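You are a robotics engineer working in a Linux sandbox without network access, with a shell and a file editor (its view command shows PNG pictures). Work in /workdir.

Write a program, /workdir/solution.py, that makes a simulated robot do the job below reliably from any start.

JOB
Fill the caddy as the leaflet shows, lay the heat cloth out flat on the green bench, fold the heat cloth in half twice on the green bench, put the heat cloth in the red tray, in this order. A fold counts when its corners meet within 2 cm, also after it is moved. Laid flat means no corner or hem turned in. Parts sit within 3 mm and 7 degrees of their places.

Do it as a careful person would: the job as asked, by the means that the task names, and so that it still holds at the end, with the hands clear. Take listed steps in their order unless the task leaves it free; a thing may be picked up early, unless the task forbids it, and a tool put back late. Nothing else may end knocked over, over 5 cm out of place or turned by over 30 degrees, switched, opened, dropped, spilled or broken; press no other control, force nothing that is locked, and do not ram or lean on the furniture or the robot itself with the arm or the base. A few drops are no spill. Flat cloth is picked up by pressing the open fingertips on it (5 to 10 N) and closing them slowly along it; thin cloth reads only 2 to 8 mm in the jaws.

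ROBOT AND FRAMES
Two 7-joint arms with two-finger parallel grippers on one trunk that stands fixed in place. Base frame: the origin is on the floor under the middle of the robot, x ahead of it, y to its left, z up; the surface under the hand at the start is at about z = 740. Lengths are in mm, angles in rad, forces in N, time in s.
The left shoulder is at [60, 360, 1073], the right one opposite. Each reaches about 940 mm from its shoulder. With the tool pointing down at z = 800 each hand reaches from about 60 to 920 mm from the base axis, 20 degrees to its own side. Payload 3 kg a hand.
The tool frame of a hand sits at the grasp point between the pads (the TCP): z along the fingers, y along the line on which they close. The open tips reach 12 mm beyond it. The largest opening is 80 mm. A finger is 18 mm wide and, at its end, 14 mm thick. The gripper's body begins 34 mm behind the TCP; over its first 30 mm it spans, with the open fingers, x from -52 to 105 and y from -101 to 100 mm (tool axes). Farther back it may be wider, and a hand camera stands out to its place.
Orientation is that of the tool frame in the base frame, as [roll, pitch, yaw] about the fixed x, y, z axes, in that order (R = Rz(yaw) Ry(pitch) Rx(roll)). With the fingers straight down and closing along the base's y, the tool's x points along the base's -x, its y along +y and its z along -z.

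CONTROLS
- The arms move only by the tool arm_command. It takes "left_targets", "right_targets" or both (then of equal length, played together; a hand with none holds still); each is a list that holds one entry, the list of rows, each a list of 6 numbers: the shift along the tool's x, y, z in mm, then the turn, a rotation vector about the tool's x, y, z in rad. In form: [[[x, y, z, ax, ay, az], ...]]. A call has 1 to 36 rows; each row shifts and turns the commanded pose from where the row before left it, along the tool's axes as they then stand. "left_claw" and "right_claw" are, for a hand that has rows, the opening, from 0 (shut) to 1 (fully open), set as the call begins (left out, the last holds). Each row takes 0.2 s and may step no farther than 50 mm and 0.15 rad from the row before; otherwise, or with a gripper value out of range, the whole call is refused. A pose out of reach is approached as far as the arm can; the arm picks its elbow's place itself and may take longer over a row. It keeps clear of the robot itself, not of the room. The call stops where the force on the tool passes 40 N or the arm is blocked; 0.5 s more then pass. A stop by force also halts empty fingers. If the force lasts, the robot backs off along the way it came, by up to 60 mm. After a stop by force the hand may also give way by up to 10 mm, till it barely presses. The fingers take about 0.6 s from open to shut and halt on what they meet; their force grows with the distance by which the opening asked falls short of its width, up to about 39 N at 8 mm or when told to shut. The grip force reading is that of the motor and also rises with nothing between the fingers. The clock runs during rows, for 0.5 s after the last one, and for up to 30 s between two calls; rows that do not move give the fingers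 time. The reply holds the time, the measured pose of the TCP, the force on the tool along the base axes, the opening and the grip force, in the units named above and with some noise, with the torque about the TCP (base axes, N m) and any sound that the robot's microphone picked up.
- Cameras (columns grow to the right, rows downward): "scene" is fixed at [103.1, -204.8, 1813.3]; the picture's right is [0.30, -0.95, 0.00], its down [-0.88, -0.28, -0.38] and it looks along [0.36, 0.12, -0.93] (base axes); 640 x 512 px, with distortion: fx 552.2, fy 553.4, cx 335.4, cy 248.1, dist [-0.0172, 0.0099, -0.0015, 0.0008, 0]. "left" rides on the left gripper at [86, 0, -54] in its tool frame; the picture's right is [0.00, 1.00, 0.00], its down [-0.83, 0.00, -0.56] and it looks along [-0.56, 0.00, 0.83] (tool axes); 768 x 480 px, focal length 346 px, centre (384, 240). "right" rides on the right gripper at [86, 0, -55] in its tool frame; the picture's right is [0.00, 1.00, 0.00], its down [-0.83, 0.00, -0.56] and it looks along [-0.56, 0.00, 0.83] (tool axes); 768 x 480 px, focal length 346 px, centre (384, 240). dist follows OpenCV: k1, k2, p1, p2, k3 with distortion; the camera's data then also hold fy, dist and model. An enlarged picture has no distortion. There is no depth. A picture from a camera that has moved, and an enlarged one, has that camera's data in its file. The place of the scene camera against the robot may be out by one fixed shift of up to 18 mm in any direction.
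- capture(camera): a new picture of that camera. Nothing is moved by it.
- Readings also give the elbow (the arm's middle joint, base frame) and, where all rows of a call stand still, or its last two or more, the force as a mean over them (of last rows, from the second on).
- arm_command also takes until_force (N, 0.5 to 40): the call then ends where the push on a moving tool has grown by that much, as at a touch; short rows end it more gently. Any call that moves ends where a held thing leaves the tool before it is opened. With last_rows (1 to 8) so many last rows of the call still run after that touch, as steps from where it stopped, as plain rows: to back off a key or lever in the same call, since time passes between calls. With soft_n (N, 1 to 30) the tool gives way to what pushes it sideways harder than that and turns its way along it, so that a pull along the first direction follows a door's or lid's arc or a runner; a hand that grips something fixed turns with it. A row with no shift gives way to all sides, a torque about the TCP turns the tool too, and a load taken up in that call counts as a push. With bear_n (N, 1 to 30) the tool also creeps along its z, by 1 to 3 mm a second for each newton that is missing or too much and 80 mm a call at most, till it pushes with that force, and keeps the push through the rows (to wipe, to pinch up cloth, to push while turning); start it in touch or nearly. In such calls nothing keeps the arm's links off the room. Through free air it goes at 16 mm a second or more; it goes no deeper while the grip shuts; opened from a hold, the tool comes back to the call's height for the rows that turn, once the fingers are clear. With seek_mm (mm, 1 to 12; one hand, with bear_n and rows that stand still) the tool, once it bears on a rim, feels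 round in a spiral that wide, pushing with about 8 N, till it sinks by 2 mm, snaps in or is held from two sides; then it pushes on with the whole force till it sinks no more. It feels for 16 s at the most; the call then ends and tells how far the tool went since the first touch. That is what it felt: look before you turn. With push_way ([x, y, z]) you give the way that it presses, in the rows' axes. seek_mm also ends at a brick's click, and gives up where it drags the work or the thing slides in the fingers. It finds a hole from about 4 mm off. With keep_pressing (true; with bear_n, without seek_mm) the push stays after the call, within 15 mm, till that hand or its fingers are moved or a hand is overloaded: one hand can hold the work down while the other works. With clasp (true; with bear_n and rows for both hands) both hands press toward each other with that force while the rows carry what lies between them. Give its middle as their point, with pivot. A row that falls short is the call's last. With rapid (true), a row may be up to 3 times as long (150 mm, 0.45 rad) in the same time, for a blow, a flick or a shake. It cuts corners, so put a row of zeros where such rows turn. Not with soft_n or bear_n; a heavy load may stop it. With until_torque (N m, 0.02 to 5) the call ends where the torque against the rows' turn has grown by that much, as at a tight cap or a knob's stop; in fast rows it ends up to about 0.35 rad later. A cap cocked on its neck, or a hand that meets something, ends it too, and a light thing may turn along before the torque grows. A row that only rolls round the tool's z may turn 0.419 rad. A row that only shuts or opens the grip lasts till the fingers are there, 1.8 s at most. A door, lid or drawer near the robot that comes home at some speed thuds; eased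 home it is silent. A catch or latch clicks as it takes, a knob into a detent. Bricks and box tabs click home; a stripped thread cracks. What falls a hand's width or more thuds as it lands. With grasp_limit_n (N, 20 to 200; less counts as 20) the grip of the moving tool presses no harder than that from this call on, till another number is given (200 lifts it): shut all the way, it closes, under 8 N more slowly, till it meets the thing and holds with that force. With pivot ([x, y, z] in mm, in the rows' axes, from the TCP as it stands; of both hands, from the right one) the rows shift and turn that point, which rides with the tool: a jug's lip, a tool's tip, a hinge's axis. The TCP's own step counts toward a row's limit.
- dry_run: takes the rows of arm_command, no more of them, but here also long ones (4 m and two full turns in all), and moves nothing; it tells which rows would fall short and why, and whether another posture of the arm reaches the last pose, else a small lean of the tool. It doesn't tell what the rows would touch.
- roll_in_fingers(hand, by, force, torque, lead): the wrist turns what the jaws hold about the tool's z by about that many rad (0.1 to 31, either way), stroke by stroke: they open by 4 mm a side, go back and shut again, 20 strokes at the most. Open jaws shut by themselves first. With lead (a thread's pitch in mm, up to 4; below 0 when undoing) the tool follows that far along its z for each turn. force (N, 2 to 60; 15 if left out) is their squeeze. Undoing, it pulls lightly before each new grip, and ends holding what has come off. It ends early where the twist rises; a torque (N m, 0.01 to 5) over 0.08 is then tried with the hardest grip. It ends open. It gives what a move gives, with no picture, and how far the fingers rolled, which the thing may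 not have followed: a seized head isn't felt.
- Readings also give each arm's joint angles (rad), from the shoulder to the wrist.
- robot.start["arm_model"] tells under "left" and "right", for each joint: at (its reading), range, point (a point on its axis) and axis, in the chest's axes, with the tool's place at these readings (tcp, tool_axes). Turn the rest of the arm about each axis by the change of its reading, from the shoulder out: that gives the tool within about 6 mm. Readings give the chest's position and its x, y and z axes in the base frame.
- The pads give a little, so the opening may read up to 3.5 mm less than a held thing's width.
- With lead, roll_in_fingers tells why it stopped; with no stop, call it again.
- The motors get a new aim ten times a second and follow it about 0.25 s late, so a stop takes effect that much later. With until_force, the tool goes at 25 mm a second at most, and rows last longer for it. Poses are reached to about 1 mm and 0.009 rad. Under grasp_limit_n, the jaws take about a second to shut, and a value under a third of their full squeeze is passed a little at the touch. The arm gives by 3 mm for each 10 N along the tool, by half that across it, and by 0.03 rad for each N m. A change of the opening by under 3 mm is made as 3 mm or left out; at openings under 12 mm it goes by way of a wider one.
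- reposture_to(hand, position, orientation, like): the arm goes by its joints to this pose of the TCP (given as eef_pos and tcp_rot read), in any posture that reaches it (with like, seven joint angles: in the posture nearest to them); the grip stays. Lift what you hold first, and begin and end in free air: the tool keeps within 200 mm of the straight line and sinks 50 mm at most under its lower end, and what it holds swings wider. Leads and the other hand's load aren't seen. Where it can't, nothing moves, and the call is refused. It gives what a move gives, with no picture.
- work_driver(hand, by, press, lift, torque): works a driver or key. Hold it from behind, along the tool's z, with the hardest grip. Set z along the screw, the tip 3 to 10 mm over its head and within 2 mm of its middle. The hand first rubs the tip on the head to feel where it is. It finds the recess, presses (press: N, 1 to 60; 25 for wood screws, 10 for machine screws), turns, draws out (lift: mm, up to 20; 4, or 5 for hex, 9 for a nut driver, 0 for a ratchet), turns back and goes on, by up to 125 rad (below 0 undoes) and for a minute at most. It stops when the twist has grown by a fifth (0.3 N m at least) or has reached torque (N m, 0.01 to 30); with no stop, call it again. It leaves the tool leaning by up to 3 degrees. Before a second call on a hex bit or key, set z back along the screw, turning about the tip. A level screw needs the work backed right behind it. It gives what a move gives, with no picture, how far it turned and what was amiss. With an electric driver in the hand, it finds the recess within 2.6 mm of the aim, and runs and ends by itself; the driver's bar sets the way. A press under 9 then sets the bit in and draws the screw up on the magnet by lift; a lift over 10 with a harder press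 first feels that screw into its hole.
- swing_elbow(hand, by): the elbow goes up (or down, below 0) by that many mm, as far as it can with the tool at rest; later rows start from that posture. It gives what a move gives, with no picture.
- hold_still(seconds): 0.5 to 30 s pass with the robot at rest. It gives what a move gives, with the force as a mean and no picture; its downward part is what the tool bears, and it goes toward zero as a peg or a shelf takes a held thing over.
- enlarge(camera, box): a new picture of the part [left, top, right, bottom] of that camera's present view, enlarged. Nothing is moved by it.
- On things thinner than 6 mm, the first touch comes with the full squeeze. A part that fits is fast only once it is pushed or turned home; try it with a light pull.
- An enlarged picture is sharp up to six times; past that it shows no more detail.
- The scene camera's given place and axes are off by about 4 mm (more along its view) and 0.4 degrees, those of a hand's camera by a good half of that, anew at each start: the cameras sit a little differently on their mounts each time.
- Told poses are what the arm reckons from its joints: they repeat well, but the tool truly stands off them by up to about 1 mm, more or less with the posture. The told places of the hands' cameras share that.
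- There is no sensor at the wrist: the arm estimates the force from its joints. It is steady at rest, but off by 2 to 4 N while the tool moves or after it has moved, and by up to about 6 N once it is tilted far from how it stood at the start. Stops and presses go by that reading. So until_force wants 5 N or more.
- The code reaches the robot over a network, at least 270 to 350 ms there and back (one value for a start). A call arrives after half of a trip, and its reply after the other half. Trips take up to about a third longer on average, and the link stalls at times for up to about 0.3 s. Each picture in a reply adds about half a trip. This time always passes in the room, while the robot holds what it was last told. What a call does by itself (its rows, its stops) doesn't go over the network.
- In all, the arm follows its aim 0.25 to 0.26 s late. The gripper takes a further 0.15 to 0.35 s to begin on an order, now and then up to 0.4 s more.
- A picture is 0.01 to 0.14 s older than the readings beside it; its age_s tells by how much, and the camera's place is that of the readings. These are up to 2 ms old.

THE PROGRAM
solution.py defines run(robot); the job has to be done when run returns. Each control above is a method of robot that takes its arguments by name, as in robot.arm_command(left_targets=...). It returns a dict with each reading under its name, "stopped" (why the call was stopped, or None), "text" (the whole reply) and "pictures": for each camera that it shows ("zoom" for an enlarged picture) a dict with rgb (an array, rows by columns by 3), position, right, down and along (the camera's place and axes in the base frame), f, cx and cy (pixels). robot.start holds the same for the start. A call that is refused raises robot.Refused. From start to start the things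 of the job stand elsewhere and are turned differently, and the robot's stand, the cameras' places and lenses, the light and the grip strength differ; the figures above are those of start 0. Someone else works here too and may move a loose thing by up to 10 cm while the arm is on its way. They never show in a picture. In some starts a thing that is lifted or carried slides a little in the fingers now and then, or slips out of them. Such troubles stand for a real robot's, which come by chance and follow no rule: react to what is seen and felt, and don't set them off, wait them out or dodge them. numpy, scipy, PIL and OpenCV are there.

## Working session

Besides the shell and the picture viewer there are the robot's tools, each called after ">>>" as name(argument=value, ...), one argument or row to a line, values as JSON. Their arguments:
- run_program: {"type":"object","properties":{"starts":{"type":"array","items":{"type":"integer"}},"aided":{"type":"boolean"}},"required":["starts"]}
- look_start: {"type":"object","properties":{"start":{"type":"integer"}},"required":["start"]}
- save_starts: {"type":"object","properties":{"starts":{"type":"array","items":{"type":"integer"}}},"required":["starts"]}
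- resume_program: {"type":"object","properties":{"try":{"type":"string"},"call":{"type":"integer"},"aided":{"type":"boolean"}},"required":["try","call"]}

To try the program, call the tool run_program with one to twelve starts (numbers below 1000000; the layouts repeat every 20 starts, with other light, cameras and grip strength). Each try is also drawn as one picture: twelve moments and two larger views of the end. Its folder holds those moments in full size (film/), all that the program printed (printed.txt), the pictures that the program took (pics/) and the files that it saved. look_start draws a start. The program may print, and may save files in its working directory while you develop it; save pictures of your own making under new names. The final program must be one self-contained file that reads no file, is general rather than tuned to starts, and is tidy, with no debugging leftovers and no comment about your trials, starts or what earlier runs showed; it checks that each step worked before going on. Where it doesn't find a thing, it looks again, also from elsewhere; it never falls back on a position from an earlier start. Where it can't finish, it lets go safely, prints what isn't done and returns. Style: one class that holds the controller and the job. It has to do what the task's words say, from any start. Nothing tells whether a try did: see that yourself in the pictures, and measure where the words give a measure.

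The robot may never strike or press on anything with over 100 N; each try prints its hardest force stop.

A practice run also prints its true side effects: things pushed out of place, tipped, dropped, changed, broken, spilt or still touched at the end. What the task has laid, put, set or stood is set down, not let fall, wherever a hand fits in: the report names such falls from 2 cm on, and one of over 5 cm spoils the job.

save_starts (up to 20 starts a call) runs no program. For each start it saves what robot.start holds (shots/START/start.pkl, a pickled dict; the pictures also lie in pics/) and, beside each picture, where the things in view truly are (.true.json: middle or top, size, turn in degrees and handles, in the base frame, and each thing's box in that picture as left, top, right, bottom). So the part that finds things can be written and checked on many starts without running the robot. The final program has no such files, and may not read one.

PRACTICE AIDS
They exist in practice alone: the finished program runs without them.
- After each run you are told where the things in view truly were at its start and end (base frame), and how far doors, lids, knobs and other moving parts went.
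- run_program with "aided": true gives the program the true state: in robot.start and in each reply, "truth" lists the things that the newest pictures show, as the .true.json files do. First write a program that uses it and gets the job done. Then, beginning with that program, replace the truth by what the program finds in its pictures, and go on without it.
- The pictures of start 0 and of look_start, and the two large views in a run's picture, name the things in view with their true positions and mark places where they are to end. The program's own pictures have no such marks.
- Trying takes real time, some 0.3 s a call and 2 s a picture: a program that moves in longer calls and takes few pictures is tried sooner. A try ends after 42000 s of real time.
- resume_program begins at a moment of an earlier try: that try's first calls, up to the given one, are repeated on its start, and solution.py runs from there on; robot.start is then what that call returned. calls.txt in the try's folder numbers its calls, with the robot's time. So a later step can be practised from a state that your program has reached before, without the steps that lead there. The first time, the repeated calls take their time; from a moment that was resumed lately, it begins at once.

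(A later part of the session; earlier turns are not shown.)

```bash
cd /workdir; cat src/30_cloth_vision.py; cat dev/hooks.py dev/run_all.py
```

```text
# ---------------------------------------------------------------- seeing the cloth

CLOTH = 330.0
CLOTH_TOP = BENCH + 1.5


def height_map(views, cells):
    """The height of the surface over each cell, from where the grain of the views agrees best."""
    def smooth(image, width):
        return cv2.GaussianBlur(image, (0, 0), width)

    grains = []
    for view in views:
        grey = np.log(view.rgb.mean(-1) + 10)
        grain = smooth(grey, 0.8) - smooth(grey, 3.0)
        grains.append(np.dstack([grain / np.sqrt(smooth(grain ** 2, 3.0) + 1e-5), view.free]))
    levels = np.r_[np.arange(-3, 15, 1.0), np.arange(15, 70, 2.0)]
    agreement = []
    for level in levels:
        seen = [sample(view, grain, at(cells, BENCH + level)) for view, grain in zip(views, grains)]
        pairs = [(one[..., 1] * other[..., 1], one[..., 0] * other[..., 0]) for one, other in combinations(seen, 2)]
        agreement.append(smooth(sum(free * match for free, match in pairs), 3.0)
                         / np.maximum(smooth(sum(free for free, _ in pairs), 3.0), 0.5))
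    return np.float32(levels[np.argmax(agreement, 0)]), np.max(agreement, 0)


def mounting_shift(views, cells):
    """How far a camera is out sideways, from two views that it took at one place, half a turn apart."""
    points, step = at(cells, CLOTH_TOP), cells[1, 0, 0] - cells[0, 0, 0]
    first, second = (cv2.GaussianBlur(blend([view], 'bench', points)[0], (0, 0), 2) for view in views)
    free = grown(blend(views, 'bench', points)[1] > 1.99, -12)
    with suppress(cv2.error):
        warp = cv2.findTransformECC(first, second, np.eye(2, 3, dtype=np.float32), cv2.MOTION_TRANSLATION,
                                    (3, 50, 1e-5), np.uint8(free), 5)[1]
        return np.clip(warp[::-1, 2] * step @ views[0].axes[:2, :2] / 2, -9, 9)
    return np.zeros(2)


def outline_of(mask, cells, spacing=2.0):
    """The border of a mask as evenly spaced points, counterclockwise."""
    border = max(cv2.findContours(np.uint8(mask), cv2.RETR_EXTERNAL, cv2.CHAIN_APPROX_NONE)[0], key=len)[:, 0]
    points = cells[border[:, 1], border[:, 0]]
    points = sum(np.roll(points, shift, 0) * weight for shift, weight in ((-1, 0.25), (0, 0.5), (1, 0.25)))
    if cv2.contourArea(np.float32(points), oriented=True) < 0:
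        points = points[::-1]
    lengths = np.r_[0, np.cumsum(norm(np.diff(points, axis=0)))]
    return np.column_stack([np.interp(np.arange(0, lengths[-1], spacing), lengths, axis) for axis in points.T])


def find_cloth(views, cells, allowed):
    """The cloth as the views show it: its mask, heights, outline and share of its full area. Or None."""
    step = cells[1, 0, 0] - cells[0, 0, 0]
    colour, _ = blend(views, 'cloth', at(cells, CLOTH_TOP))
    mask = largest(opened(binary_fill_holes((colour > 0.6) & allowed), 2 / step))
    if mask.sum() * step ** 2 < 0.05 * CLOTH ** 2:
        return None
    heights = cv2.medianBlur(height_map(views, cells)[0], 5)
    return Record(cells=cells, mask=mask, heights=heights, outline=outline_of(mask, cells),
                  centre=cells[mask].mean(0), share=mask.sum() * step ** 2 / CLOTH ** 2)


def value_at(cloth, values, points):
    """The values of a map of the cloth's cells at points."""
    indices = (points - cloth.cells[0, 0]) / (cloth.cells[1, 0, 0] - cloth.cells[0, 0, 0])
    return map_coordinates(np.float32(values), np.moveaxis(indices, -1, 0), order=1)


def height_near(cloth, place, radius, percentile=70):
    near = cloth.mask & (norm(cloth.cells - place) < radius)
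    return float(np.percentile(cloth.heights[near], percentile)) if near.any() else 0.0


def meeting(first, second):
    """Where two lines meet, each given by a point and a direction."""
    normal = across(second[1])
    slope = first[1] @ normal
    return first[0] + first[1] * ((second[0] - first[0]) @ normal) / (slope if abs(slope) > 1e-6 else 1e-6)


def find_holds(cloth, deep=False):
    """The places of the outline at which the cloth may be taken: its tips, and where it runs straight.

    Each has the directions of its hems, ahead and back, and a worth that is highest for a true corner.
    A deep hold has both fingers on the cloth, and so takes only the top layer.
    """
    outline = cloth.outline
    back, ahead = (np.roll(outline, shift, 0) - outline for shift in (11, -11))
    angles = (bearing(back.T) - bearing(ahead.T)) % 360
    tips = (angles == minimum_filter1d(angles, 21, mode='wrap')) & (angles < 125)
    straight = (np.abs(angles - 180) < 25) & (np.arange(len(outline)) % 7 == 0)
    holds = []
    for index in np.flatnonzero(tips | straight):
        place = outline[index]
        if tips[index]:
            arms = [outline[(index + way * np.arange(4, 17)) % len(outline)] for way in (1, -1)]
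            lines = [(arm.mean(0), unit(arm[-5:].mean(0) - arm[:5].mean(0))) for arm in arms]
            hems, blunt = [way for _, way in lines], norm(meeting(*lines) - place)
            bend = max(np.ptp((arm - point) @ across(way)) for arm, (point, way) in zip(arms, lines))
            worth = (np.interp(angles[index], (45, 75, 103, 125), (0.4, 1, 1, 0.4))
                     * np.interp(bend, (2, 8), (1, 0.6)) * np.interp(blunt, (3, 9), (1, 0.6)))
            place = meeting(*lines) if blunt < 4 else place
        else:
            hems = unit(ahead[index] - back[index]) * [[1], [-1]]
            worth = np.interp(abs(angles[index] - 180), (8, 25), (0.6, 0.45))
        holds.append(Record(place=place, hems=hems, worth=worth, angle=angles[index], along=2.0 * index, deep=deep))
    return holds


def fit_quadrangle(outline):
    """The corners, counterclockwise, of the four-sided shape that an outline follows."""
    corners = cv2.boxPoints(cv2.minAreaRect(np.float32(outline))).astype(float)
    if cv2.contourArea(np.float32(corners), oriented=True) < 0:
        corners = corners[::-1]
    for reach in (25, 8, 4):
        lines = []
        for start, end in zip(corners, np.roll(corners, -1, 0)):
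            way, length = unit(end - start), norm(end - start)
            along, inside = (outline - start) @ way, (outline - start) @ across(way)
            near = (along > 20) & (along < length - 20) & (np.abs(inside) < reach)
            slope, offset = np.polyfit(along[near], inside[near], 1) if near.sum() > 20 else (0, 0)
            lines.append((start + across(way) * offset, unit(way + across(way) * slope)))
        corners = np.array([meeting(lines[index - 1], lines[index]) for index in range(4)])
    return corners


def find_corners(cloth):
    """The corners of a cloth that lies four-sided: where each should be, its true tip, and the way out."""
    corners = fit_quadrangle(cloth.outline)
    sides = unit(np.roll(corners, -1, 0) - corners)
    ways = unit(np.roll(sides, 1, 0) - sides)
    return corners, cloth.outline[(cloth.outline @ ways.T).argmax(0)], ways


def find_middles(cloth):
    """The middle of each side of a cloth that lies four-sided, halfway between its tips, and the ways in."""
    tips = find_corners(cloth)[1]
    ways = unit(np.roll(tips, -1, 0) - tips)
    middles = (np.roll(tips, -1, 0) + tips) / 2
    for middle, way in zip(middles, ways):
        along, inside = (cloth.outline - middle) @ way, (cloth.outline - middle) @ across(way)
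        middle += across(way) * np.median(inside[np.argsort(np.abs(along) + np.abs(inside) / 4)[:9]])
    return middles, across(ways)


def side_toward(cloth, direction):
    """The middle of the side of the cloth that faces a direction, and the way in from there."""
    middles, ways = find_middles(cloth)
    index = (ways @ heading(direction)).argmin()
    return middles[index], ways[index]


def flaw_at(cloth, place, way, lack):
    """What is amiss at a place on the outline: how much cloth is lacking there, and how far it stands up.

    It is a tent if it also stands up well inside the hem's proper line, and a curl otherwise.
    """
    edge, behind = (height_near(cloth, place - way * depth, 6, 50) for depth in (6, max(25 - lack, 10)))
    thickness = height_near(cloth, place - way * 8, 20)
    height, tent = min(max(edge, behind), 2 * thickness + 3), behind > 8 and thickness > 6.5
    high = cloth.mask & (norm(cloth.cells - place) < 36) & (cloth.heights > 0.75 * height)
    if tent and high.any():
        place = place + across(way) * ((cloth.cells[high].mean(0) - place) @ across(way))
    return Record(place=place, way=way, lack=lack, height=height, tent=tent, thickness=thickness)


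def find_flaws(cloth):
    """Where the cloth falls short of a full square or stands up, worst first.

    Of two opposite hems that may be the cause of a lack, the one that is turned in is the thicker.
    """
    tree, (corners, tips, ways) = KDTree(cloth.outline), find_corners(cloth)
    ends = np.where(norm(tips - corners)[:, None] > 9, corners, tips)
    sides = np.roll(ends, -1, 0) - ends
    lacks = np.maximum(CLOTH - 2 - norm(sides), 0)
    shares = np.linspace(0.1, 0.9, 17)[:, None]
    flaws = []
    for index, (corner, end, side) in enumerate(zip(corners, ends, sides)):
        outward = -across(unit(side))
        hem = end + side * shares + outward * np.interp(shares, (0, 1), lacks[[index - 1, index - 3]])
        for points, way, (most, highest) in ((corner[None], ways[index], (9, 8.5)), (hem, outward, (10, 14))):
            depths, nearest = tree.query(points)
            depths *= value_at(cloth, cloth.mask, points) < 0.5
            found = [flaw_at(cloth, place, unit(point - place + 10 * way) if depth else way, depth)
                     for point, place, depth in zip(points, cloth.outline[nearest], depths)]
            sizes = np.array([max(flaw.lack / most, flaw.height / highest) for flaw in found])
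            weights = np.cumsum(sizes ** 3 * (sizes > 1))
            if weights[-1]:
                flaws.append(found[np.searchsorted(weights, weights[-1] / 2)])
    flaws = [flaw for flaw in flaws if flaw.thickness > 4.5 or not any(
        flaw.way @ other.way < -0.95 and other.thickness >= flaw.thickness + 2 for other in flaws)]
    return sorted(flaws, key=lambda flaw: -max(flaw.lack, flaw.height) * min(flaw.thickness + 1, 8))


def side_lengths(corners):
    return norm(np.roll(corners, -1, 0) - corners)


def is_flat(cloth):
    """Whether the cloth is a full square, with straight hems and sharp corners."""
    corners, tips, _ = find_corners(cloth)
    hems = np.linspace(corners, np.roll(corners, -1, 0), 40)
    return (side_lengths(corners).min() > CLOTH - 9 and side_lengths(tips).min() > CLOTH - 13
            and KDTree(cloth.outline).query(hems)[0].max() < 8)


def is_oblong(cloth, length):
    """Whether the cloth is a rectangle of half its width and a length."""
    corners, tips, _ = find_corners(cloth)
    excess = np.sort(side_lengths(corners)) - np.repeat((CLOTH / 2, length), 2)
    return -8 < excess.min() and excess.max() < 16 and norm(tips - corners).max() < 40


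def loose_corners(cloth, crease):
    """The tip and the way out of each corner of a folded cloth that lies opposite the direction of the crease."""
    return [(tip, way) for _, tip, way in zip(*find_corners(cloth)) if way @ heading(crease) < -0.4]


def raggedness(view, place, way):
    """How blunt and how notched a loose corner is, which lies near a place and points along a way.

    It is about as much as the layers are shifted on each other.
    """
    cells = grid(place - 100, place + 100, 0.5)
    mask = largest(opened(blend([view], 'cloth', at(cells, BENCH + 4))[0] > 0.5, 2))
    if mask.mean() < 0.02:
        return np.inf
    outline = outline_of(mask, cells, 1.0)
    outline = outline - outline[(outline @ way).argmax()]
    near = np.float32(outline[norm(outline) < 55])
    notch = -gap(cv2.convexHull(near)[:, 0], near).min()
    frames = (turned(near, turn - bearing(way)) for turn in range(20, 71))
    return min(points.max(0).sum() - points.sum(1).max() for points in frames) + 2 * notch


# ---- dev hooks (not in the final file)
import os, pickle, time, traceback
np.set_printoptions(precision=2, suppress=True, linewidth=200)
def _note(self, *a):
    with open('log.txt', 'a') as f: f.write(f"[{self.readings['t']:.0f}] " + ' '.join(str(np.round(x, 2) if isinstance(x, (float, np.floating)) else x) for x in a).replace('array', '').replace('np.float64', '') + '\n')
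Job.note = _note
def _trace(name, show=lambda s, r, a: ''):
    f = getattr(Job, name)
    def g(self, *a, **k):
        r = f(self, *a, **k); t = show(self, r, a)
        if t is not None: self.note(name, t)
        return r
    setattr(Job, name, g)
def _odd(s, r, a):
    extra = [l for l in s.readings['text'].split('\n') if not l.startswith(('t:', 'left_', 'right_', 'stops so far', 'chest', 'left joints', 'right joints'))]
    if r is False and 'as much as was asked' not in str(extra): return (extra, [(h, s.pose(h).round(), np.atleast_2d(a[0][h])[-1].round()) for h in a[0]])
_trace('move', _odd)
_trace('can_follow', lambda s, r, a: None if r else 'no')
_trace('reset_posture')
_look = Job.look
def _keep(self, hand, *a, **k):
    v = _look(self, hand, *a, **k); self.nv = getattr(self, 'nv', 0) + 1
    os.makedirs('views', exist_ok=True)
    pickle.dump(dict(png=cv2.imencode('.png', v.rgb.astype(np.uint8))[1], hand=hand, told=v.told, focal=v.focal, centre=v.centre, cast=v.cast, err=self.cameras[hand].error,
                     pose=self.pose(hand), poses={h: self.pose(h) for h in SHOULDERS}, width=self.width(hand), t=self.readings['t'], truth=getattr(self.robot, 'last_truth', None),
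                     known={k: getattr(self, k, None) for k in ('caddy', 'leaflet', 'bench', 'tray')}), open(f'views/{self.nv:03d}.pkl', 'wb'))
    return v
Job.look = _keep
class Spy:
    def __init__(s, robot): s.r = robot; s.last_truth = None; s.Refused = robot.Refused; s.start = robot.start
    def __getattr__(s, n):
        f = getattr(s.r, n)
        def g(**k):
            r = f(**k)
            if n in ('capture', 'enlarge') and r.get('truth') is not None: s.last_truth = r['truth']
            return r
        return g
def ortho(cloth):
    pts = at(cloth.cells, BENCH + np.where(cloth.mask, cv2.GaussianBlur(cloth.heights, (0, 0), 2), 1.5))
    v = cloth.views[-1]; im = sample(v, v.rgb, pts); free = sample(v, v.free, pts) > 0.99
    for v in cloth.views[:-1]:
        im[~free] = sample(v, v.rgb, pts)[~free]; free |= sample(v, v.free, pts) > 0.99
    im = im * 170 / np.percentile(im[cloth.mask].max(-1), 80)
    return np.ascontiguousarray(np.clip(im, 0, 255).astype(np.uint8)[::-1, ::-1])
def _show(self, cloth, plan, tag=''):
    os.makedirs('steps', exist_ok=True); self.ns = getattr(self, 'ns', 0) + 1
    im = ortho(cloth); n = im.shape[0]
    px = lambda p: tuple(int(round(n - 1 - a)) for a in ((np.asarray(p)[:2] - cloth.cells[0, 0]) / 1.25)[::-1])
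    truth = [t for t in (getattr(self.robot, 'last_truth', None) or []) if 'own_corners' in t]
    pickle.dump(dict(cloth={k: v for k, v in vars(cloth).items() if k not in ('views', 'cells')}, origin=cloth.cells[0, 0], shape=cloth.cells.shape, im=cv2.imencode('.jpg', im, [1, 95])[1], truth=truth and truth[0],
                     plan=plan, view=self.nv, t=self.readings['t'], known={k: getattr(self, k, None) for k in ('caddy', 'leaflet', 'bench', 'tray', 'square')}), open(f'steps/{self.ns:02d}.pkl', 'wb'))
    for t in truth:
        for i, c in enumerate(t['own_corners']): cv2.circle(im, px(c), 3, (0, 255, 255), -1); cv2.putText(im, str(i), px(np.array(c[:2]) + (4, -4)), 0, 0.6, (0, 255, 255), 2)
    for hand, p in (plan.pinches.items() if plan else []):
        d = across(heading(p.along)) * p.opening / 2
        cv2.line(im, px(p.place - d), px(p.place + d), (255, 0, 255) if hand == 'left' else (255, 255, 0), 2)
    if hasattr(plan, 'track'):
        cv2.arrowedLine(im, px(plan.track[0]), px(plan.track[-1]), (255, 0, 255) if plan.hand == 'left' else (255, 255, 0), 2)
        for h, p in plan.pinches.items(): cv2.circle(im, px(p.place), 6, (255, 0, 255) if h == 'left' else (255, 255, 0), 1)
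    cv2.putText(im, f"{self.ns} t{self.readings['t']:.0f} {cloth.share:.2f} {tag}", (4, 20), 0, 0.7, (255, 255, 255), 2)
    cv2.imwrite(f'steps/{self.ns:02d}.png', im[..., ::-1])
    self.note('STEP', self.ns, truth and np.round(truth[0]['own_corners']).tolist(), plan and {h: (p.round(), round(plan.pinches[h].opening)) for h, p in plan.poses.items()})
Job.show = _show
def save_state(job): pickle.dump({k: v for k, v in vars(job).items() if k not in ('robot', 'readings')}, open('state.pkl', 'wb'))
def restore(robot, src):
    job = Job(Spy(robot)); n = os.getcwd().split('start')[-1]
    vars(job).update(pickle.load(open(f'/workdir/runs/{src}_start{n}/state.pkl', 'rb'))); job.nv = job.ns = 0; job.parking['right'][1] = max(job.tray[1] - 60, -480)
    return job
def guarded(job, f):
    try: f(job)
    except Unfinished as e: job.note('UNFINISHED', e)
    except Exception: job.note(traceback.format_exc()); print('CRASH')
    job.note('end')
def corners_now(job):
    job.robot.capture(camera='left')
    t = [t for t in job.robot.last_truth if 'own_corners' in t]
    return np.array(t[0]['own_corners']) if t else None
_trace('grip', lambda s, r, a: (s.readings['stopped'], [(h, s.pose(h)[:3], s.force(h), s.width(h)) for h in a[0]]) if s.readings['stopped'] else None)
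def _truth(self):
    t = [t for t in (self.robot.capture(camera='scene').get('truth') or []) if 'own_corners' in t] if self.robot.start.get('truth') else []
    if not t: return None
    c = np.array(t[0]['own_corners']); d = sorted(round(float(norm(a - b))) for a, b in combinations(c, 2))
    if d[-1] < 120 or d[1] < 60: return (c - c[0] * (1, 1, 0) - (0, 0, 741)).astype(int).tolist() if d[-1] < 120 else '', d[-1:] if d[-1] < 120 else d[:2]
    return c.astype(int).tolist(), d
Job.truth = _truth
def _c4(self):
    t = [t for t in (self.robot.capture(camera='scene').get('truth') or []) if 'own_corners' in t] if self.robot.start.get('truth') else []
    return np.array(t[0]['own_corners']) if t else None
def _mark(self, name, direction, plan=None):
    X = _c4(self); self.qplan = plan; self.draws = 0
    if X is not None: setattr(self, name, set(np.argsort(X[:, :2] @ heading(direction))[2:].tolist())); return getattr(self, name)
Job.mark = _mark
def _stack(self, aside):
    plan = self.qplan; X = _c4(self); self.draws = getattr(self, 'draws', 0) + 1
    if X is None: return
    I, B, A = self.inner, self.lower, {0, 1, 2, 3}
    try: order = [list(s)[0] for s in ((A - I) & B, I & B, I - B, A - I - B)]
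    except IndexError: order = [0, 1, 2, 3]
    h, = plan.poses; X = X[order]; self.D = max(norm(a - b) for a, b in combinations(X, 2)); z = X[:, 2] - 741; X = X - X[1]
    a, tw = plan.place[2], plan.twist; self.D2 = max(norm((a - b)[:2]) for a, b in combinations(X, 2))
    self.note('stack', aside, round(tw), (-X[:, :2] @ heading(a + tw)).round().astype(int), (-X[:, :2] @ heading(a - tw)).round().astype(int), z.astype(int), round(self.D), round(self.D2), self.width(h))
Job.stack = _stack
def _elbow(s, r, a):
    low = [(h, np.round(s.readings[h + '_elbow']), s.pose(h).round()) for h in a[0] if s.readings.get(h + '_elbow', [0, 0, 1e4])[2] < 1150]
    if low and s.readings['t'] > getattr(s, 'te', 0): s.te = s.readings['t'] + 30; return 'ELBOW', low
_trace('move', _elbow)
def _report(self, cloth, length, crease):
    corners, tips, _ = find_corners(cloth); sides = np.sort(side_lengths(corners))
    self.note('FOLDED', length, is_oblong(cloth, length), sides.round(), [height_near(cloth, t - w * 14, 14, 85) for t, w in loose_corners(cloth, crease)], self.truth()); self.show(cloth, None, f'{sides.round()}')
Job.report = _report

LIMIT = 1500
_see = Job.see_cloth
def _limited(self, place):
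    if self.readings['t'] > LIMIT + getattr(self, 'grace', 0): raise Unfinished('dev time limit')
    return _see(self, place)
Job.see_cloth = _limited
_fs = Job.fold_and_stow
def _graced(self, cloth):
    self.grace = 500; r = _fs(self, cloth); self.grace = 0; return r
Job.fold_and_stow = _graced
def body(job):
    try:
        job.fill_caddy(); save_state(job); job.note('CADDY DONE')
        job.tidy_cloth(); job.note('ALL DONE')
    finally: job.clear_hands()
def run(robot): guarded(Job(Spy(robot)), body)
```

```bash
cd /workdir; cat src/35_cloth_plans.py
```

```text
# ---------------------------------------------------------------- planning for the cloth
# A pinch has a place, an opening, and the direction along which it raises a ridge of cloth.

FINGERTIP = np.array([0.0, 0.0, 12.0])
HANG = 1120.0   # height from which the cloth hangs free
INSET = 15.0    # how far from a side of the cloth the fingers take it
STAND = 160.0   # x of the front of the robot's own stand


def hem_pinch(cloth, hold, side):
    """The pinch that takes a hold by its hem ahead (side 1) or back (-1). It is worth more on flat cloth.

    One fingertip stands on the bench, and the other draws the hem up against it.
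    """
    hem = hold.hems[int(side < 0)]
    inward = across(hem) * side
    place = hold.place + hem * (hold.angle < 125) * (INSET + max(90 - hold.angle, 0) / 3)
    edge = (cloth.outline - place) @ np.transpose([hem, inward])
    place = place + inward * (15 + 22 * hold.deep + edge[(np.abs(edge) < (11, 6)).all(1), 1].min(initial=0))
    under = place + grid((-7, -7), (8, 30), 7).reshape(-1, 2) @ [hem, inward]
    heights = np.where(value_at(cloth, cloth.mask, under) > 0.5, value_at(cloth, cloth.heights, under), 25)
    return Record(place=place, along=bearing(hem), opening=39, roll=0.0 if hold.deep else 2.0 * side, kind='corner' if hold.angle < 125 else 'hem',
                  worth=hold.worth * np.interp(np.percentile(heights, 70), (5, 12, 25), (1, 0.7, 0.3)))


def hand_points(pose):
    """Points on the bulky parts of a hand."""
    body = [(x, y, -z) for x in (-27, 27) for y in range(-100, 101, 25) for z in (35, 100)]
    rest = [(x, 0, -z) for x in (-52, 106) for z in (48, 100)] + [(*point, -180) for point in ring(58, 12)[0]]
    return pose[:3] + orientation(pose).apply(body + rest)


def hands_apart(rows):
    """Whether the hands keep clear of each other in each row of their poses."""
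    return all(clearance(one, 80, hand_points(other))[0] > 18 for row in rows for one, other in combinations(row, 2))


def bench_poses(hand, place, yaw, roll, opening, points, liked=0.0):
    """The poses with the fingertips on the bench that are in reach and clear, with their costs.

    The best, with room and near the pitch that is liked, come first.
    """
    poses = np.array([
        pose_with(FINGERTIP, at(place, BENCH + np.abs(np.sin(np.radians([pitch, roll]))) @ (9, opening / 2 + 12)),
                  tool_pose(place, 0, yaw, pitch, roll)) for pitch in (0, -8, 8, -16, 16, -24, 24, 32)])
    poses = poses[np.maximum(strain(hand, poses), strain(hand, raised(poses, 900))) < 0]
    rooms = clearance(poses, opening, points[norm(points[:, :2] - place) < 300], closing=True) if len(poses) else []
    return sorted(((pose, 0.25 * abs(pose[4] - liked) + 0.7 * max(15 - room, 0))
                   for pose, room in zip(poses, rooms) if room > 5), key=lambda each: each[1])


def bench_pose(*arguments):
    """The best of these poses, or None, with its cost."""
    return next(iter(bench_poses(*arguments)), (None, np.inf))


def air_pose(hand, place, height, yaw, wish=(0, 0)):
    """A pose in the air, with its pitch and roll as near to a wish as the arm's reach allows."""
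    leans = sorted(product(range(-40, 41, 10), repeat=2), key=lambda lean: np.hypot(*lean))
    poses = np.array([tool_pose(place, height, yaw, *np.add(wish, lean)) for lean in leans])
    return poses[np.maximum(strain(hand, poses), 0).argmin()]


def room_along(path, opening, points):
    """How near the hand comes to any of the points on its way through the poses."""
    return clearance(np.linspace(path[:-1], path[1:], 8).reshape(-1, 6), opening, points).min()


def laying_path(hand, place, yaw, back, height, points, pitch=0.0):
    """The slanting way on which a hand lays hanging cloth down at a place, or None if it has no room."""
    for end, _ in bench_poses(hand, place, yaw, 0, 40, points, pitch):
        path = np.array([air_pose(hand, place + back * share, 765 + (height - 765) * share, yaw, end[4:])
                         for share in (1, 0.75, 0.5, 0.25)]
                        + [end + np.r_[10 * unit(back), 13, 0, 0, 0], end + (0, 0, 5, 0, 0, 0)])
        if room_along(np.vstack([path, raised(end, 900)]), 36, points) > 10:
            return path
    return None


def facing(station):
    """The poses of hands that face each other at a station: (x, y, height, direction, distance).

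    When they are close together, their wrists lean apart.
    """
    x, y, height, angle, span = station
    lean = (np.interp(span, (170, 260), (-12, 0)), 0)
    return {hand: air_pose(hand, (x, y) - heading(angle + yaw) * span / 2, height, angle + yaw, lean)
            for hand, yaw in OUTWARD.items()}


def station_of(poses):
    left, right = poses['left'], poses['right']
    return np.r_[(left + right)[:3] / 2, wrap(bearing(left - right) - 90), norm((left - right)[:2])]


def swinging_paths(poses, stations):
    """The ways of both hands from their poses through stations. They come to face each other by the first."""
    stations = np.vstack([station_of(poses), stations])
    paths = {hand: [pose] for hand, pose in poses.items()}
    for index, (start, end) in enumerate(zip(stations, stations[1:])):
        count = int(max(norm(end[:3] - start[:3]) / 90, abs(end[3] - start[3]) / 15)) + 1
        for share in np.arange(1, count + 1) / count:
            for hand, pose in facing(start + (end - start) * share).items():
                if index == 0:
                    pose[3:] += (1 - share) * (poses[hand] - facing(start)[hand])[3:]
                paths[hand].append(pose)
    return {hand: np.array(path) for hand, path in paths.items()}


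def lifting_paths(poses, square):
    """The ways on which one or both hands lift the cloth from their pinches, till it hangs over the work square."""
    poses = {hand: raised(pose, max(pose[2], 860)) for hand, pose in poses.items()}
    if len(poses) == 1:
        return {hand: np.array([pose, air_pose(hand, (pose[:2] + square[:2]) / 2, 1100, pose[3]),
                                air_pose(hand, square[:2], 1200, square[2])]) for hand, pose in poses.items()}
    *middle, _, angle, span = station_of(poses)
    span = min(span, max(span - 20, 150))
    return swinging_paths(poses, [(*(middle + square[:2]) / 2, 1050, angle, span), (*square[:2], HANG, square[2], span)])


def pinch_plans(pinches, points):
    """Ways to make one or two pinches, best first: the pose of each hand, its pinch, and a cost."""
    plans = []
    for hands in (['left', 'right'], ['right', 'left']):
        held = dict(zip(hands, pinches))
        if len(held) == 2 and unit(held['left'].place - held['right'].place)[1] < -0.1:
            continue
        options = []
        for hand, pinch in held.items():
            other = held.get(OTHER[hand])
            line = bearing(other.place - pinch.place) if other else pinch.along
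            natural = OUTWARD[hand] + wrap(line - OUTWARD[hand]) + wrap(pinch.along - line)
            options.append([
                [(pose, cost + 0.08 * abs(turn) * bool(other) + 4 * (wrap(line - OUTWARD[hand] + 20) / 90) ** 2)
                 for pose, cost in bench_poses(hand, pinch.place, natural + turn, pinch.roll * (-1 if turn else 1),
                                               pinch.opening, points)] for turn in (0, -180, 180)])
        for leans in product(*options):
            for choice in sorted(product(*leans), key=lambda choice: sum(cost for _, cost in choice)):
                poses, costs = zip(*choice)
                if len(poses) == 1 or clearance(poses[0], 80, hand_points(poses[1]))[0] > 20:
                    plans.append(Record(poses=dict(zip(hands, poses)), pinches=held, cost=sum(costs)))
                    break
    return sorted(plans, key=lambda plan: plan.cost)


def spreading_plans(cloth, holds, square, points):
    """Ways to take the cloth by two holds that seem to be on one hem, or else by one hold, best first."""
    firsts, seconds = ([(hold, hem_pinch(cloth, hold, side)) for hold in holds] for side in (1, -1))
    choices = [(pinch.worth - 1, [pinch]) for _, pinch in firsts + seconds]
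    for (first, one), (second, other) in product(firsts, seconds):
        hem, span = (second.along - first.along) % (2.0 * len(cloth.outline)), norm(second.place - first.place)
        if hem < CLOTH + 50 and norm(other.place - one.place) > 135:
            choices.append((one.worth + other.worth + np.interp(hem / span, (1.3, 1.8), (0.8, 0)) - (first.vain and second.vain)
                            + np.interp(span, (150, 230, 305, 318, 342, 360), (0, 0.2, 0.25, 0.45, 0.45, -0.4)), [one, other]))
    choices.sort(key=lambda choice: -choice[0])
    for first in range(0, len(choices), 8):
        plans = [(plan.cost - 70 * worth, plan) for worth, pinches in choices[first:first + 8]
                 for plan in pinch_plans(pinches, points)[:3]]
        for _, plan in sorted(plans, key=lambda each: each[0])[:6]:
            yield Record(**vars(plan), paths=lifting_paths(plan.poses, square))


def pat(ahead, rise):
    """Stations (ahead, rise) at which shut fingertips come down gently to a rise and stay there a while."""
    return [(ahead, rise + more) for more in (2, 1.1, 0.4, 0, 0, 0)]


def track(place, way, stations):
    """The points, with their heights over the bench, of stations (ahead, rise) from a place on."""
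    return np.array([np.r_[place + way * ahead, rise] for ahead, rise in stations])


def stroking(flaw):
    """The track of shut fingertips that opens what is turned in on top: a light stroke that lingers on its crease."""
    creases = [spot for spot in (-24, -15, -6, 3, 12) if min(flaw.lack, 20) - 30 < spot < flaw.lack - 3]
    pats = [station for spot in creases for station in pat(spot, 1.4) + [(spot, 3.4)]]
    return track(flaw.place, flaw.way, [(-flaw.lack - 30, 3.4)] + pats + [(flaw.lack + 14, 3.4)])


def pressing(flaw):
    """The track of shut fingertips that draws out a tent or a pleat, which would roll under if stroked.

    The ridge of a tent is first pressed inward and down.
    """
    if flaw.lack >= 20:
        return track(flaw.place, flaw.way, [(-20, 12)] + pat(-20, 0.5) + [(min(flaw.lack, 40) - 18, 0.5)])
    ridge, height = min(1.2 * flaw.lack - 18, 0), max(flaw.height, 8)
    return track(flaw.place, flaw.way, [(ridge, height + 6), (ridge - 1, height), (0.3 * ridge - 12, 0.55 * height)]
                 + pat(-17, 0.7) + [(flaw.lack * share - 17, 0.9) for share in (0.25, 0.5, 0.75, 1, 1, 1)])


def rubbing_plans(cloth, spots, way, points):
    """Ways to lead shut fingertips along a track, best first. Where it can, the other hand pins an open cloth."""
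    inside = cloth.cells[grown(cloth.mask, -20)]
    pins = [(inside[norm(inside - spots[0, :2] + turned(way, turn) * distance).argmin()], abs(turn) / 5)
            for turn, distance in product((0, -35, 35), (170, 230)) if cloth.share > 0.7]
    plans = []
    for pin, cost in pins + [(None, 100)]:
        tips = [Record(place=spot, along=bearing(way * side), opening=0, roll=0.0, kind='rub')
                for spot, side in ((spots[-1, :2], -1), (pin, 1)) if spot is not None]
        for plan in pinch_plans(tips, points)[:3]:
            plan.hand, *others = plan.poses
            plan.track = plan.poses[plan.hand] + np.pad(spots - at(spots[-1], 0), ((0, 0), (0, 3)))
            start = plan.poses[plan.hand] = plan.track[0] + (0, 0, 1.2, 0, 0, 0)
            plan.cost += cost
            if clearance(start, 0, points)[0] > 5 and all(
                    clearance(start, 0, hand_points(plan.poses[other]))[0] > 20 for other in others):
                plans.append(plan)
    return sorted(plans, key=lambda plan: plan.cost)


def halving_paths(poses, place):
    """Each hand's way to lift the cloth, lay it at a pose, and press the new crease forward and flat.

    The way down is shallow at first, so that the hems trail, and then drags the layers no more.
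    """
    stations = [(-240, 196), (-240, 171), (-82, 110), (-38, 60), (-7, 20), (0, 7),
                (2, 26), (4, 18), (11, 13), (16, 8), (19, 2), (19, 2), (19, 2), (19, 9)]
    left, right = poses['left'], poses['right']
    middle, turn = (left + right)[:2] / 2, wrap(place[2] + 90 - bearing(left - right), 180)
    return {hand: np.array([pose + (0, 0, 196, 0, 0, 0)] + [
        np.r_[placed((65 + ahead, 0), place) + turned(pose[:2] - middle, turn), pose[2:] + (rise, turn, 0, 0)]
        for ahead, rise in stations]) for hand, pose in poses.items()}


def ridge_pinch(middle, inward):
    """The pinch that raises a ridge square to a hem."""
    return Record(place=middle + inward * INSET, along=bearing(inward), kind='fold', opening=45, roll=0.0)


def halving_plans(middles, room_at, points):
    """Ways to pinch both ends of a middle line of the flat cloth and lay it folded at a place, best first."""
    area = np.vstack([ring(1.0, 40, square=True)[0], (0, 0)]) * (CLOTH / 4 + 45, CLOTH / 2) - (45, 0)
    plans = [plan for ends in (middles[::2], middles[1::2])
             for plan in pinch_plans([ridge_pinch(end, unit(other - end)) for end, other in (ends, ends[::-1])], points)]
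    for plan in sorted(plans, key=lambda plan: plan.cost):
        facing_angle = bearing(plan.poses['left'] - plan.poses['right']) - 90
        angles = facing_angle + np.add.outer((0, -20, 20, -45, 45, -70, 70, 90), (0, 180)).ravel()
        ways = ((place, halving_paths(plan.poses, place)) for place in resting_places(room_at, area, angles, (500, -70)))
        free = ((place, paths) for place, paths in ways if all(
            strain(hand, path).max() < 0 and room_along(path[2:7], 40, points) > 10 for hand, path in paths.items()))
        for place, paths in islice(free, 4):
            turn = wrap(place[2] - facing_angle, 180)
            yield Record(**vars(plan), place=place, paths=paths, turn=turn, below=place[2] - turn)


def drawing_track(edge, descent, run, turn):
    """Stations (x, y, rise, direction, tilt) that draw a hanging cloth up over the bench's edge at a pose.

    After a descent (ahead, rise, tilt) they run across the bench and turn, with the cloth trailing like a cart.
    """
    skew, turns = 55 * np.sign(turn), np.linspace(0, turn, 8)
    arc = (run, 0) - 183 * np.sign(turn) * across(heading(skew + turns) - heading(skew))
    stations = np.array([(ahead, 0, rise, 0, tilt) for ahead, rise, tilt in descent + [(140, 16, 0)]]
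                        + [(*place, 28, angle, 0) for place, angle in zip(arc, turns)]
                        + [(*arc[-1] + heading(turn) * 6, 27, turn, 0)])
    return np.column_stack([placed(stations[:, :2], edge), stations[:, 2:] + (0, edge[2], 0)])


def drawing_tracks(bench, tray, room_at):
    """Tracks over an edge of the bench that end with the cloth pointing at the tray, with their costs.

    Where the robot's stand leaves no room at the front edge, they go over the right one.
    There the hand tilts, so as to reach out under the hand rail.
    """
    front, right = bench.min(0)
    if front - STAND > 100:
        out = -min(60, (front - STAND) / 2)
        descent = [(out, 265, 0), (out, 31, 0), (out + 15, 16, 0), (20, 16, 0)]
        tracks = [(-0.05 * beside - 0.5 * turn - 0.3 * run, drawing_track((front, tray[1] + beside, 0), descent, run, -turn))
                  for beside, turn in ((400, 70), (370, 70), (345, 65), (330, 60), (315, 55), (300, 50)) for run in (325, 295, 265)]
    else:
        descent = [(130, 265, 0), (50, 255, 80), (-58, 240, 80), (-58, 178, 80), (-100, 140, 60), (-80, 80, 38),
                   (-45, 35, 24), (-10, 22, 18), (50, 16, 0)]
        tracks = [(-0.1 * behind - 0.5 * turn - 0.1 * run, drawing_track((tray[0] + behind, right, 90), descent, run, turn))
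                  for behind in (320, 290, 260) for run, turn in ((470, 110), (450, 100), (420, 90), (390, 80))]
    diamond = turned(ring(CLOTH / 4, 16, square=True)[0], 45) - (100, 0)
    return [(cost + max(10 - min(room_at(placed(diamond, pose)).min() for pose in track[-10:, [0, 1, 3]]), 0), track)
            for cost, track in tracks]


def drawing(track, yaw, side, lean):
    """The poses of a hand along a track, and those that then bend the held corner up into a fin.

    The new crease faces a twist to the left of the way, and for the fin the hand turns to that.
    """
    end, angle, twist = track[-1, :2], track[-1, 3], 45 * side * np.sign(yaw)
    leans = Rotation.from_euler('YZY', [(tilt, yaw, (45 - lean) * side) for tilt in track[:, 4]], degrees=True)
    lay = np.array([pose_with(FINGERTIP, at(place, BENCH + rise), tool_pose(place, 0, *angles + (direction, 0, 0)))
                    for (*place, rise, direction, _), angles in zip(track, leans.as_euler('ZYX', degrees=True))])
    bend = np.array([pose_with(FINGERTIP, at(end + heading(angle + twist) * ahead, BENCH + rise),
                               lay[-1] + np.r_[0, 0, 0, twist, -45 * side, 0] * share)
                     for ahead, rise, share in ((4, 17, 0.25), (8, 10.4, 0.5), (8, 9.4, 0.75), (8, 8.4, 1), (5, 7.4, 1))])
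    return Record(lay=lay, bend=bend, twist=twist, place=np.r_[end - heading(angle) * 88, angle])


def quartering_plans(middle, inward, tracks, points):
    """Ways for the right hand to take a halved cloth by the middle of its crease and lead it along a track, best first.

    The hand begins with a lean away from the cloth, and turns by 45 degrees as it rises. So the cloth hangs flat,
    folded again, with all its corners lowest. Drawn over an edge, its layers stay taut and do not shift on each other.
    """
    spot, plans = middle + inward * 17, []
    for lean, side, turns in product((22, 11, 33, 0), (1, -1), (-360, 0, 360)):
        pinch = pose_with(FINGERTIP, at(spot, BENCH + 3.4), tool_pose(spot, 0, bearing(inward * side) + turns, -lean * side))
        lift = pinch + [np.r_[inward * 30, 120, 0, 10 * side, 0], np.r_[inward * 140, 265, 0, 45 * side, 0]]
        if strain('right', np.vstack([pinch, raised(pinch, 900), lift])).max() > 0 or clearance(pinch, 42, points)[0] < 8:
            continue
        for (cost, track), yaw in product(tracks, (-90, 90)):
            way = drawing(track, yaw, side, lean)
            path = np.vstack([lift, way.lay, way.bend])
            slack = -strain('right', np.vstack([pinch, path])).max()
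            cost += abs(way.lay[0, 3] - pinch[3]) / 20 + 2 * abs(lean - 22) - min(slack, 40) / 2 + 20 * side
            if slack > 0:
                plans.append(Record(**vars(way), poses={'right': pinch}, paths={'right': path}, cost=cost,
                                    pinches={'right': Record(place=spot, along=bearing(inward), opening=42)}))
    return (plan for plan in sorted(plans, key=lambda plan: plan.cost)
            if room_along(np.vstack([plan.lay[-12:], plan.bend[1::3]]), 30, points) > 10)


def stowing_path(grip, angle, tray):
    """The way on which a hand draws the folded cloth, whose diagonal has an angle, square into the tray.

    The cloth trails like a cart, and the hand turns with it. It never hangs, so its layers stay together.
    """
    knots = np.repeat(grip[:2] + grid((-240, -240), (241, 241), 20).reshape(-1, 2), 4, 0)
    corners = tray[2] + np.resize([-135, -45, 45, 135], len(knots))
    shares = np.linspace(0, 1, 21)[:, None, None]
    points = (1 - shares) ** 2 * grip[:2] + 2 * shares * (1 - shares) * knots + shares ** 2 * (tray[:2] + heading(corners) * 80)
    steps, turns, skews = np.diff(points, axis=0), [0 * corners], []
    for step in steps:
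        skews.append(wrap(bearing(step.T) - angle - turns[-1]))
        turns.append(turns[-1] + np.degrees(np.sin(np.radians(skews[-1])) * norm(step) / 150))
    rises = np.minimum(3 + norm(points - grip[:2]), 60)
    paths = grip + np.dstack([points - grip[:2], rises, turns, 0 * points])
    costs = (np.abs(wrap(angle + turns[-1] - corners)) + 0.15 * np.abs(skews).max(0) + 0.02 * norm(steps).sum(0)
             + np.maximum(strain('right', paths.reshape(-1, 6)), 0).reshape(rises.shape).max(0))
    path = paths[1:, costs.argmin()]
    return np.vstack([path, path[-1] + np.r_[heading(corners[costs.argmin()]) * 22, -54, 0, 0, 0]])


def stowing_plans(foot, outward, angle, tray):
    """Ways for the right hand to take the folded cloth by a fin, and to draw it into the tray, best first."""
    plans = []
    for turn in range(-450, 451, 180):
        grip = tool_pose(foot, BENCH + 17.5, bearing(outward) + turn)
        start, path = grip + np.r_[outward * 12, -1.5, 0, 0, 0], stowing_path(grip, angle, tray)
        if clearance(start, 36, tray_points(tray))[0] > 2:
            plans.append(Record(poses={'right': start}, paths={'right': path}, grip=grip,
                                pinches={'right': Record(place=foot, along=bearing(outward) + 90, opening=36)},
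                                cost=strain('right', path).max() + 0.3 * np.abs(path[:, 3] - 45).max()))
    return sorted(plans, key=lambda plan: plan.cost)[:2]


def resting_places(room_at, area, angles, wish):
    """Poses near a wish at which the points of an area have room, best first; early angles are liked better."""
    centres = grid((310, -330), (800, 200), 20).reshape(-1, 2)
    found = []
    for rank, angle in enumerate(angles):
        room = room_at(centres[:, None] + turned(area, angle)).min(1)
        costs = 0.1 * norm(centres - wish) + 2 * rank + np.interp(room, (-200, 15, 35, 70), (700, 40, 8, 0))
        found += [(cost, np.append(centre, angle)) for cost, centre in zip(costs, centres)]
    return [pose for _, pose in sorted(found, key=lambda each: each[0])[:250]]


def work_square(room_at, points):
    """The pose at which the spread cloth has most room while both hands reach its corners."""
    centres = grid((330, -330), (800, 200), 10).reshape(-1, 2)
    area = np.vstack([ring(1.0, 56, square=True)[0], grid((-1, -1), (1.1, 1.1), 0.4).reshape(-1, 2)]) * CLOTH / 2
    spots = {hand: np.array([(-1, y), (1, y)]) * (CLOTH / 2 - INSET) for hand, y in (('left', 1), ('right', -1))}
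    found = []
    for angle in range(-30, 31, 5):
        room = room_at(centres[:, None] + turned(area, angle)).min(1)
        cost = 0.2 * abs(angle) + np.interp(room, (-200, 15, 35, 70), (700, 25, 5, 0))
        for hand, corners in spots.items():
            level = norm(centres[:, None] + turned(corners, angle) - SHOULDERS[hand][:2])
            cost += 0.15 * np.maximum(level.max(1) - 680, 0) + 0.15 * np.maximum(350 - level.min(1), 0)
        found += [(cost[index], np.append(centres[index], angle)) for index in np.argsort(cost)[:40]]

    def full_cost(candidate):
        cost, pose = candidate
        return cost + sum(min(bench_pose(hand, place, OUTWARD[hand] + pose[2], 0, 40, points)[1], 40)
                          for hand, corners in spots.items() for place in placed(corners, pose))

    return min(sorted(found, key=lambda candidate: candidate[0])[:200], key=full_cost)[1]
```

```bash
cd /workdir; ls runs | sed 's/_start.*//' | sort -n | uniq -c | tail -22; df -h . | tail -1; grep -h "soft" runs/14[4-9]*/log.txt runs/15*/log.txt | head -60
```

```text
      1 130
      1 131
     12 132
     12 133
      1 134
      1 135
      1 136
      1 137
      1 138
      1 139
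     12 140
      1 141
      1 142
      1 143
     12 144
      1 145
      1 146
      1 147
      1 148
      1 149
      1 150
      1 151
/dev/vda        252G   15G   67G  19% /
[680] soft 5.7 7.1
[777] soft 4.9 7.8
[901] soft 5.7 4.4
[999] soft 3.4 23.7
[1117] soft 5.9 7.2
[1215] soft 5.5 4.0
[1024] soft 5.7 5.5
[1122] soft 4.8 0.8
[758] soft 5.9 6.2
[864] soft 4.7 9.2
[740] soft 4.6 11.6
[842] soft 4.8 2.3
[892] soft 5.4 3.3
[710] soft 5.5 3.7
[854] soft 5.5 4.0
[756] soft 4.7 19.9
```

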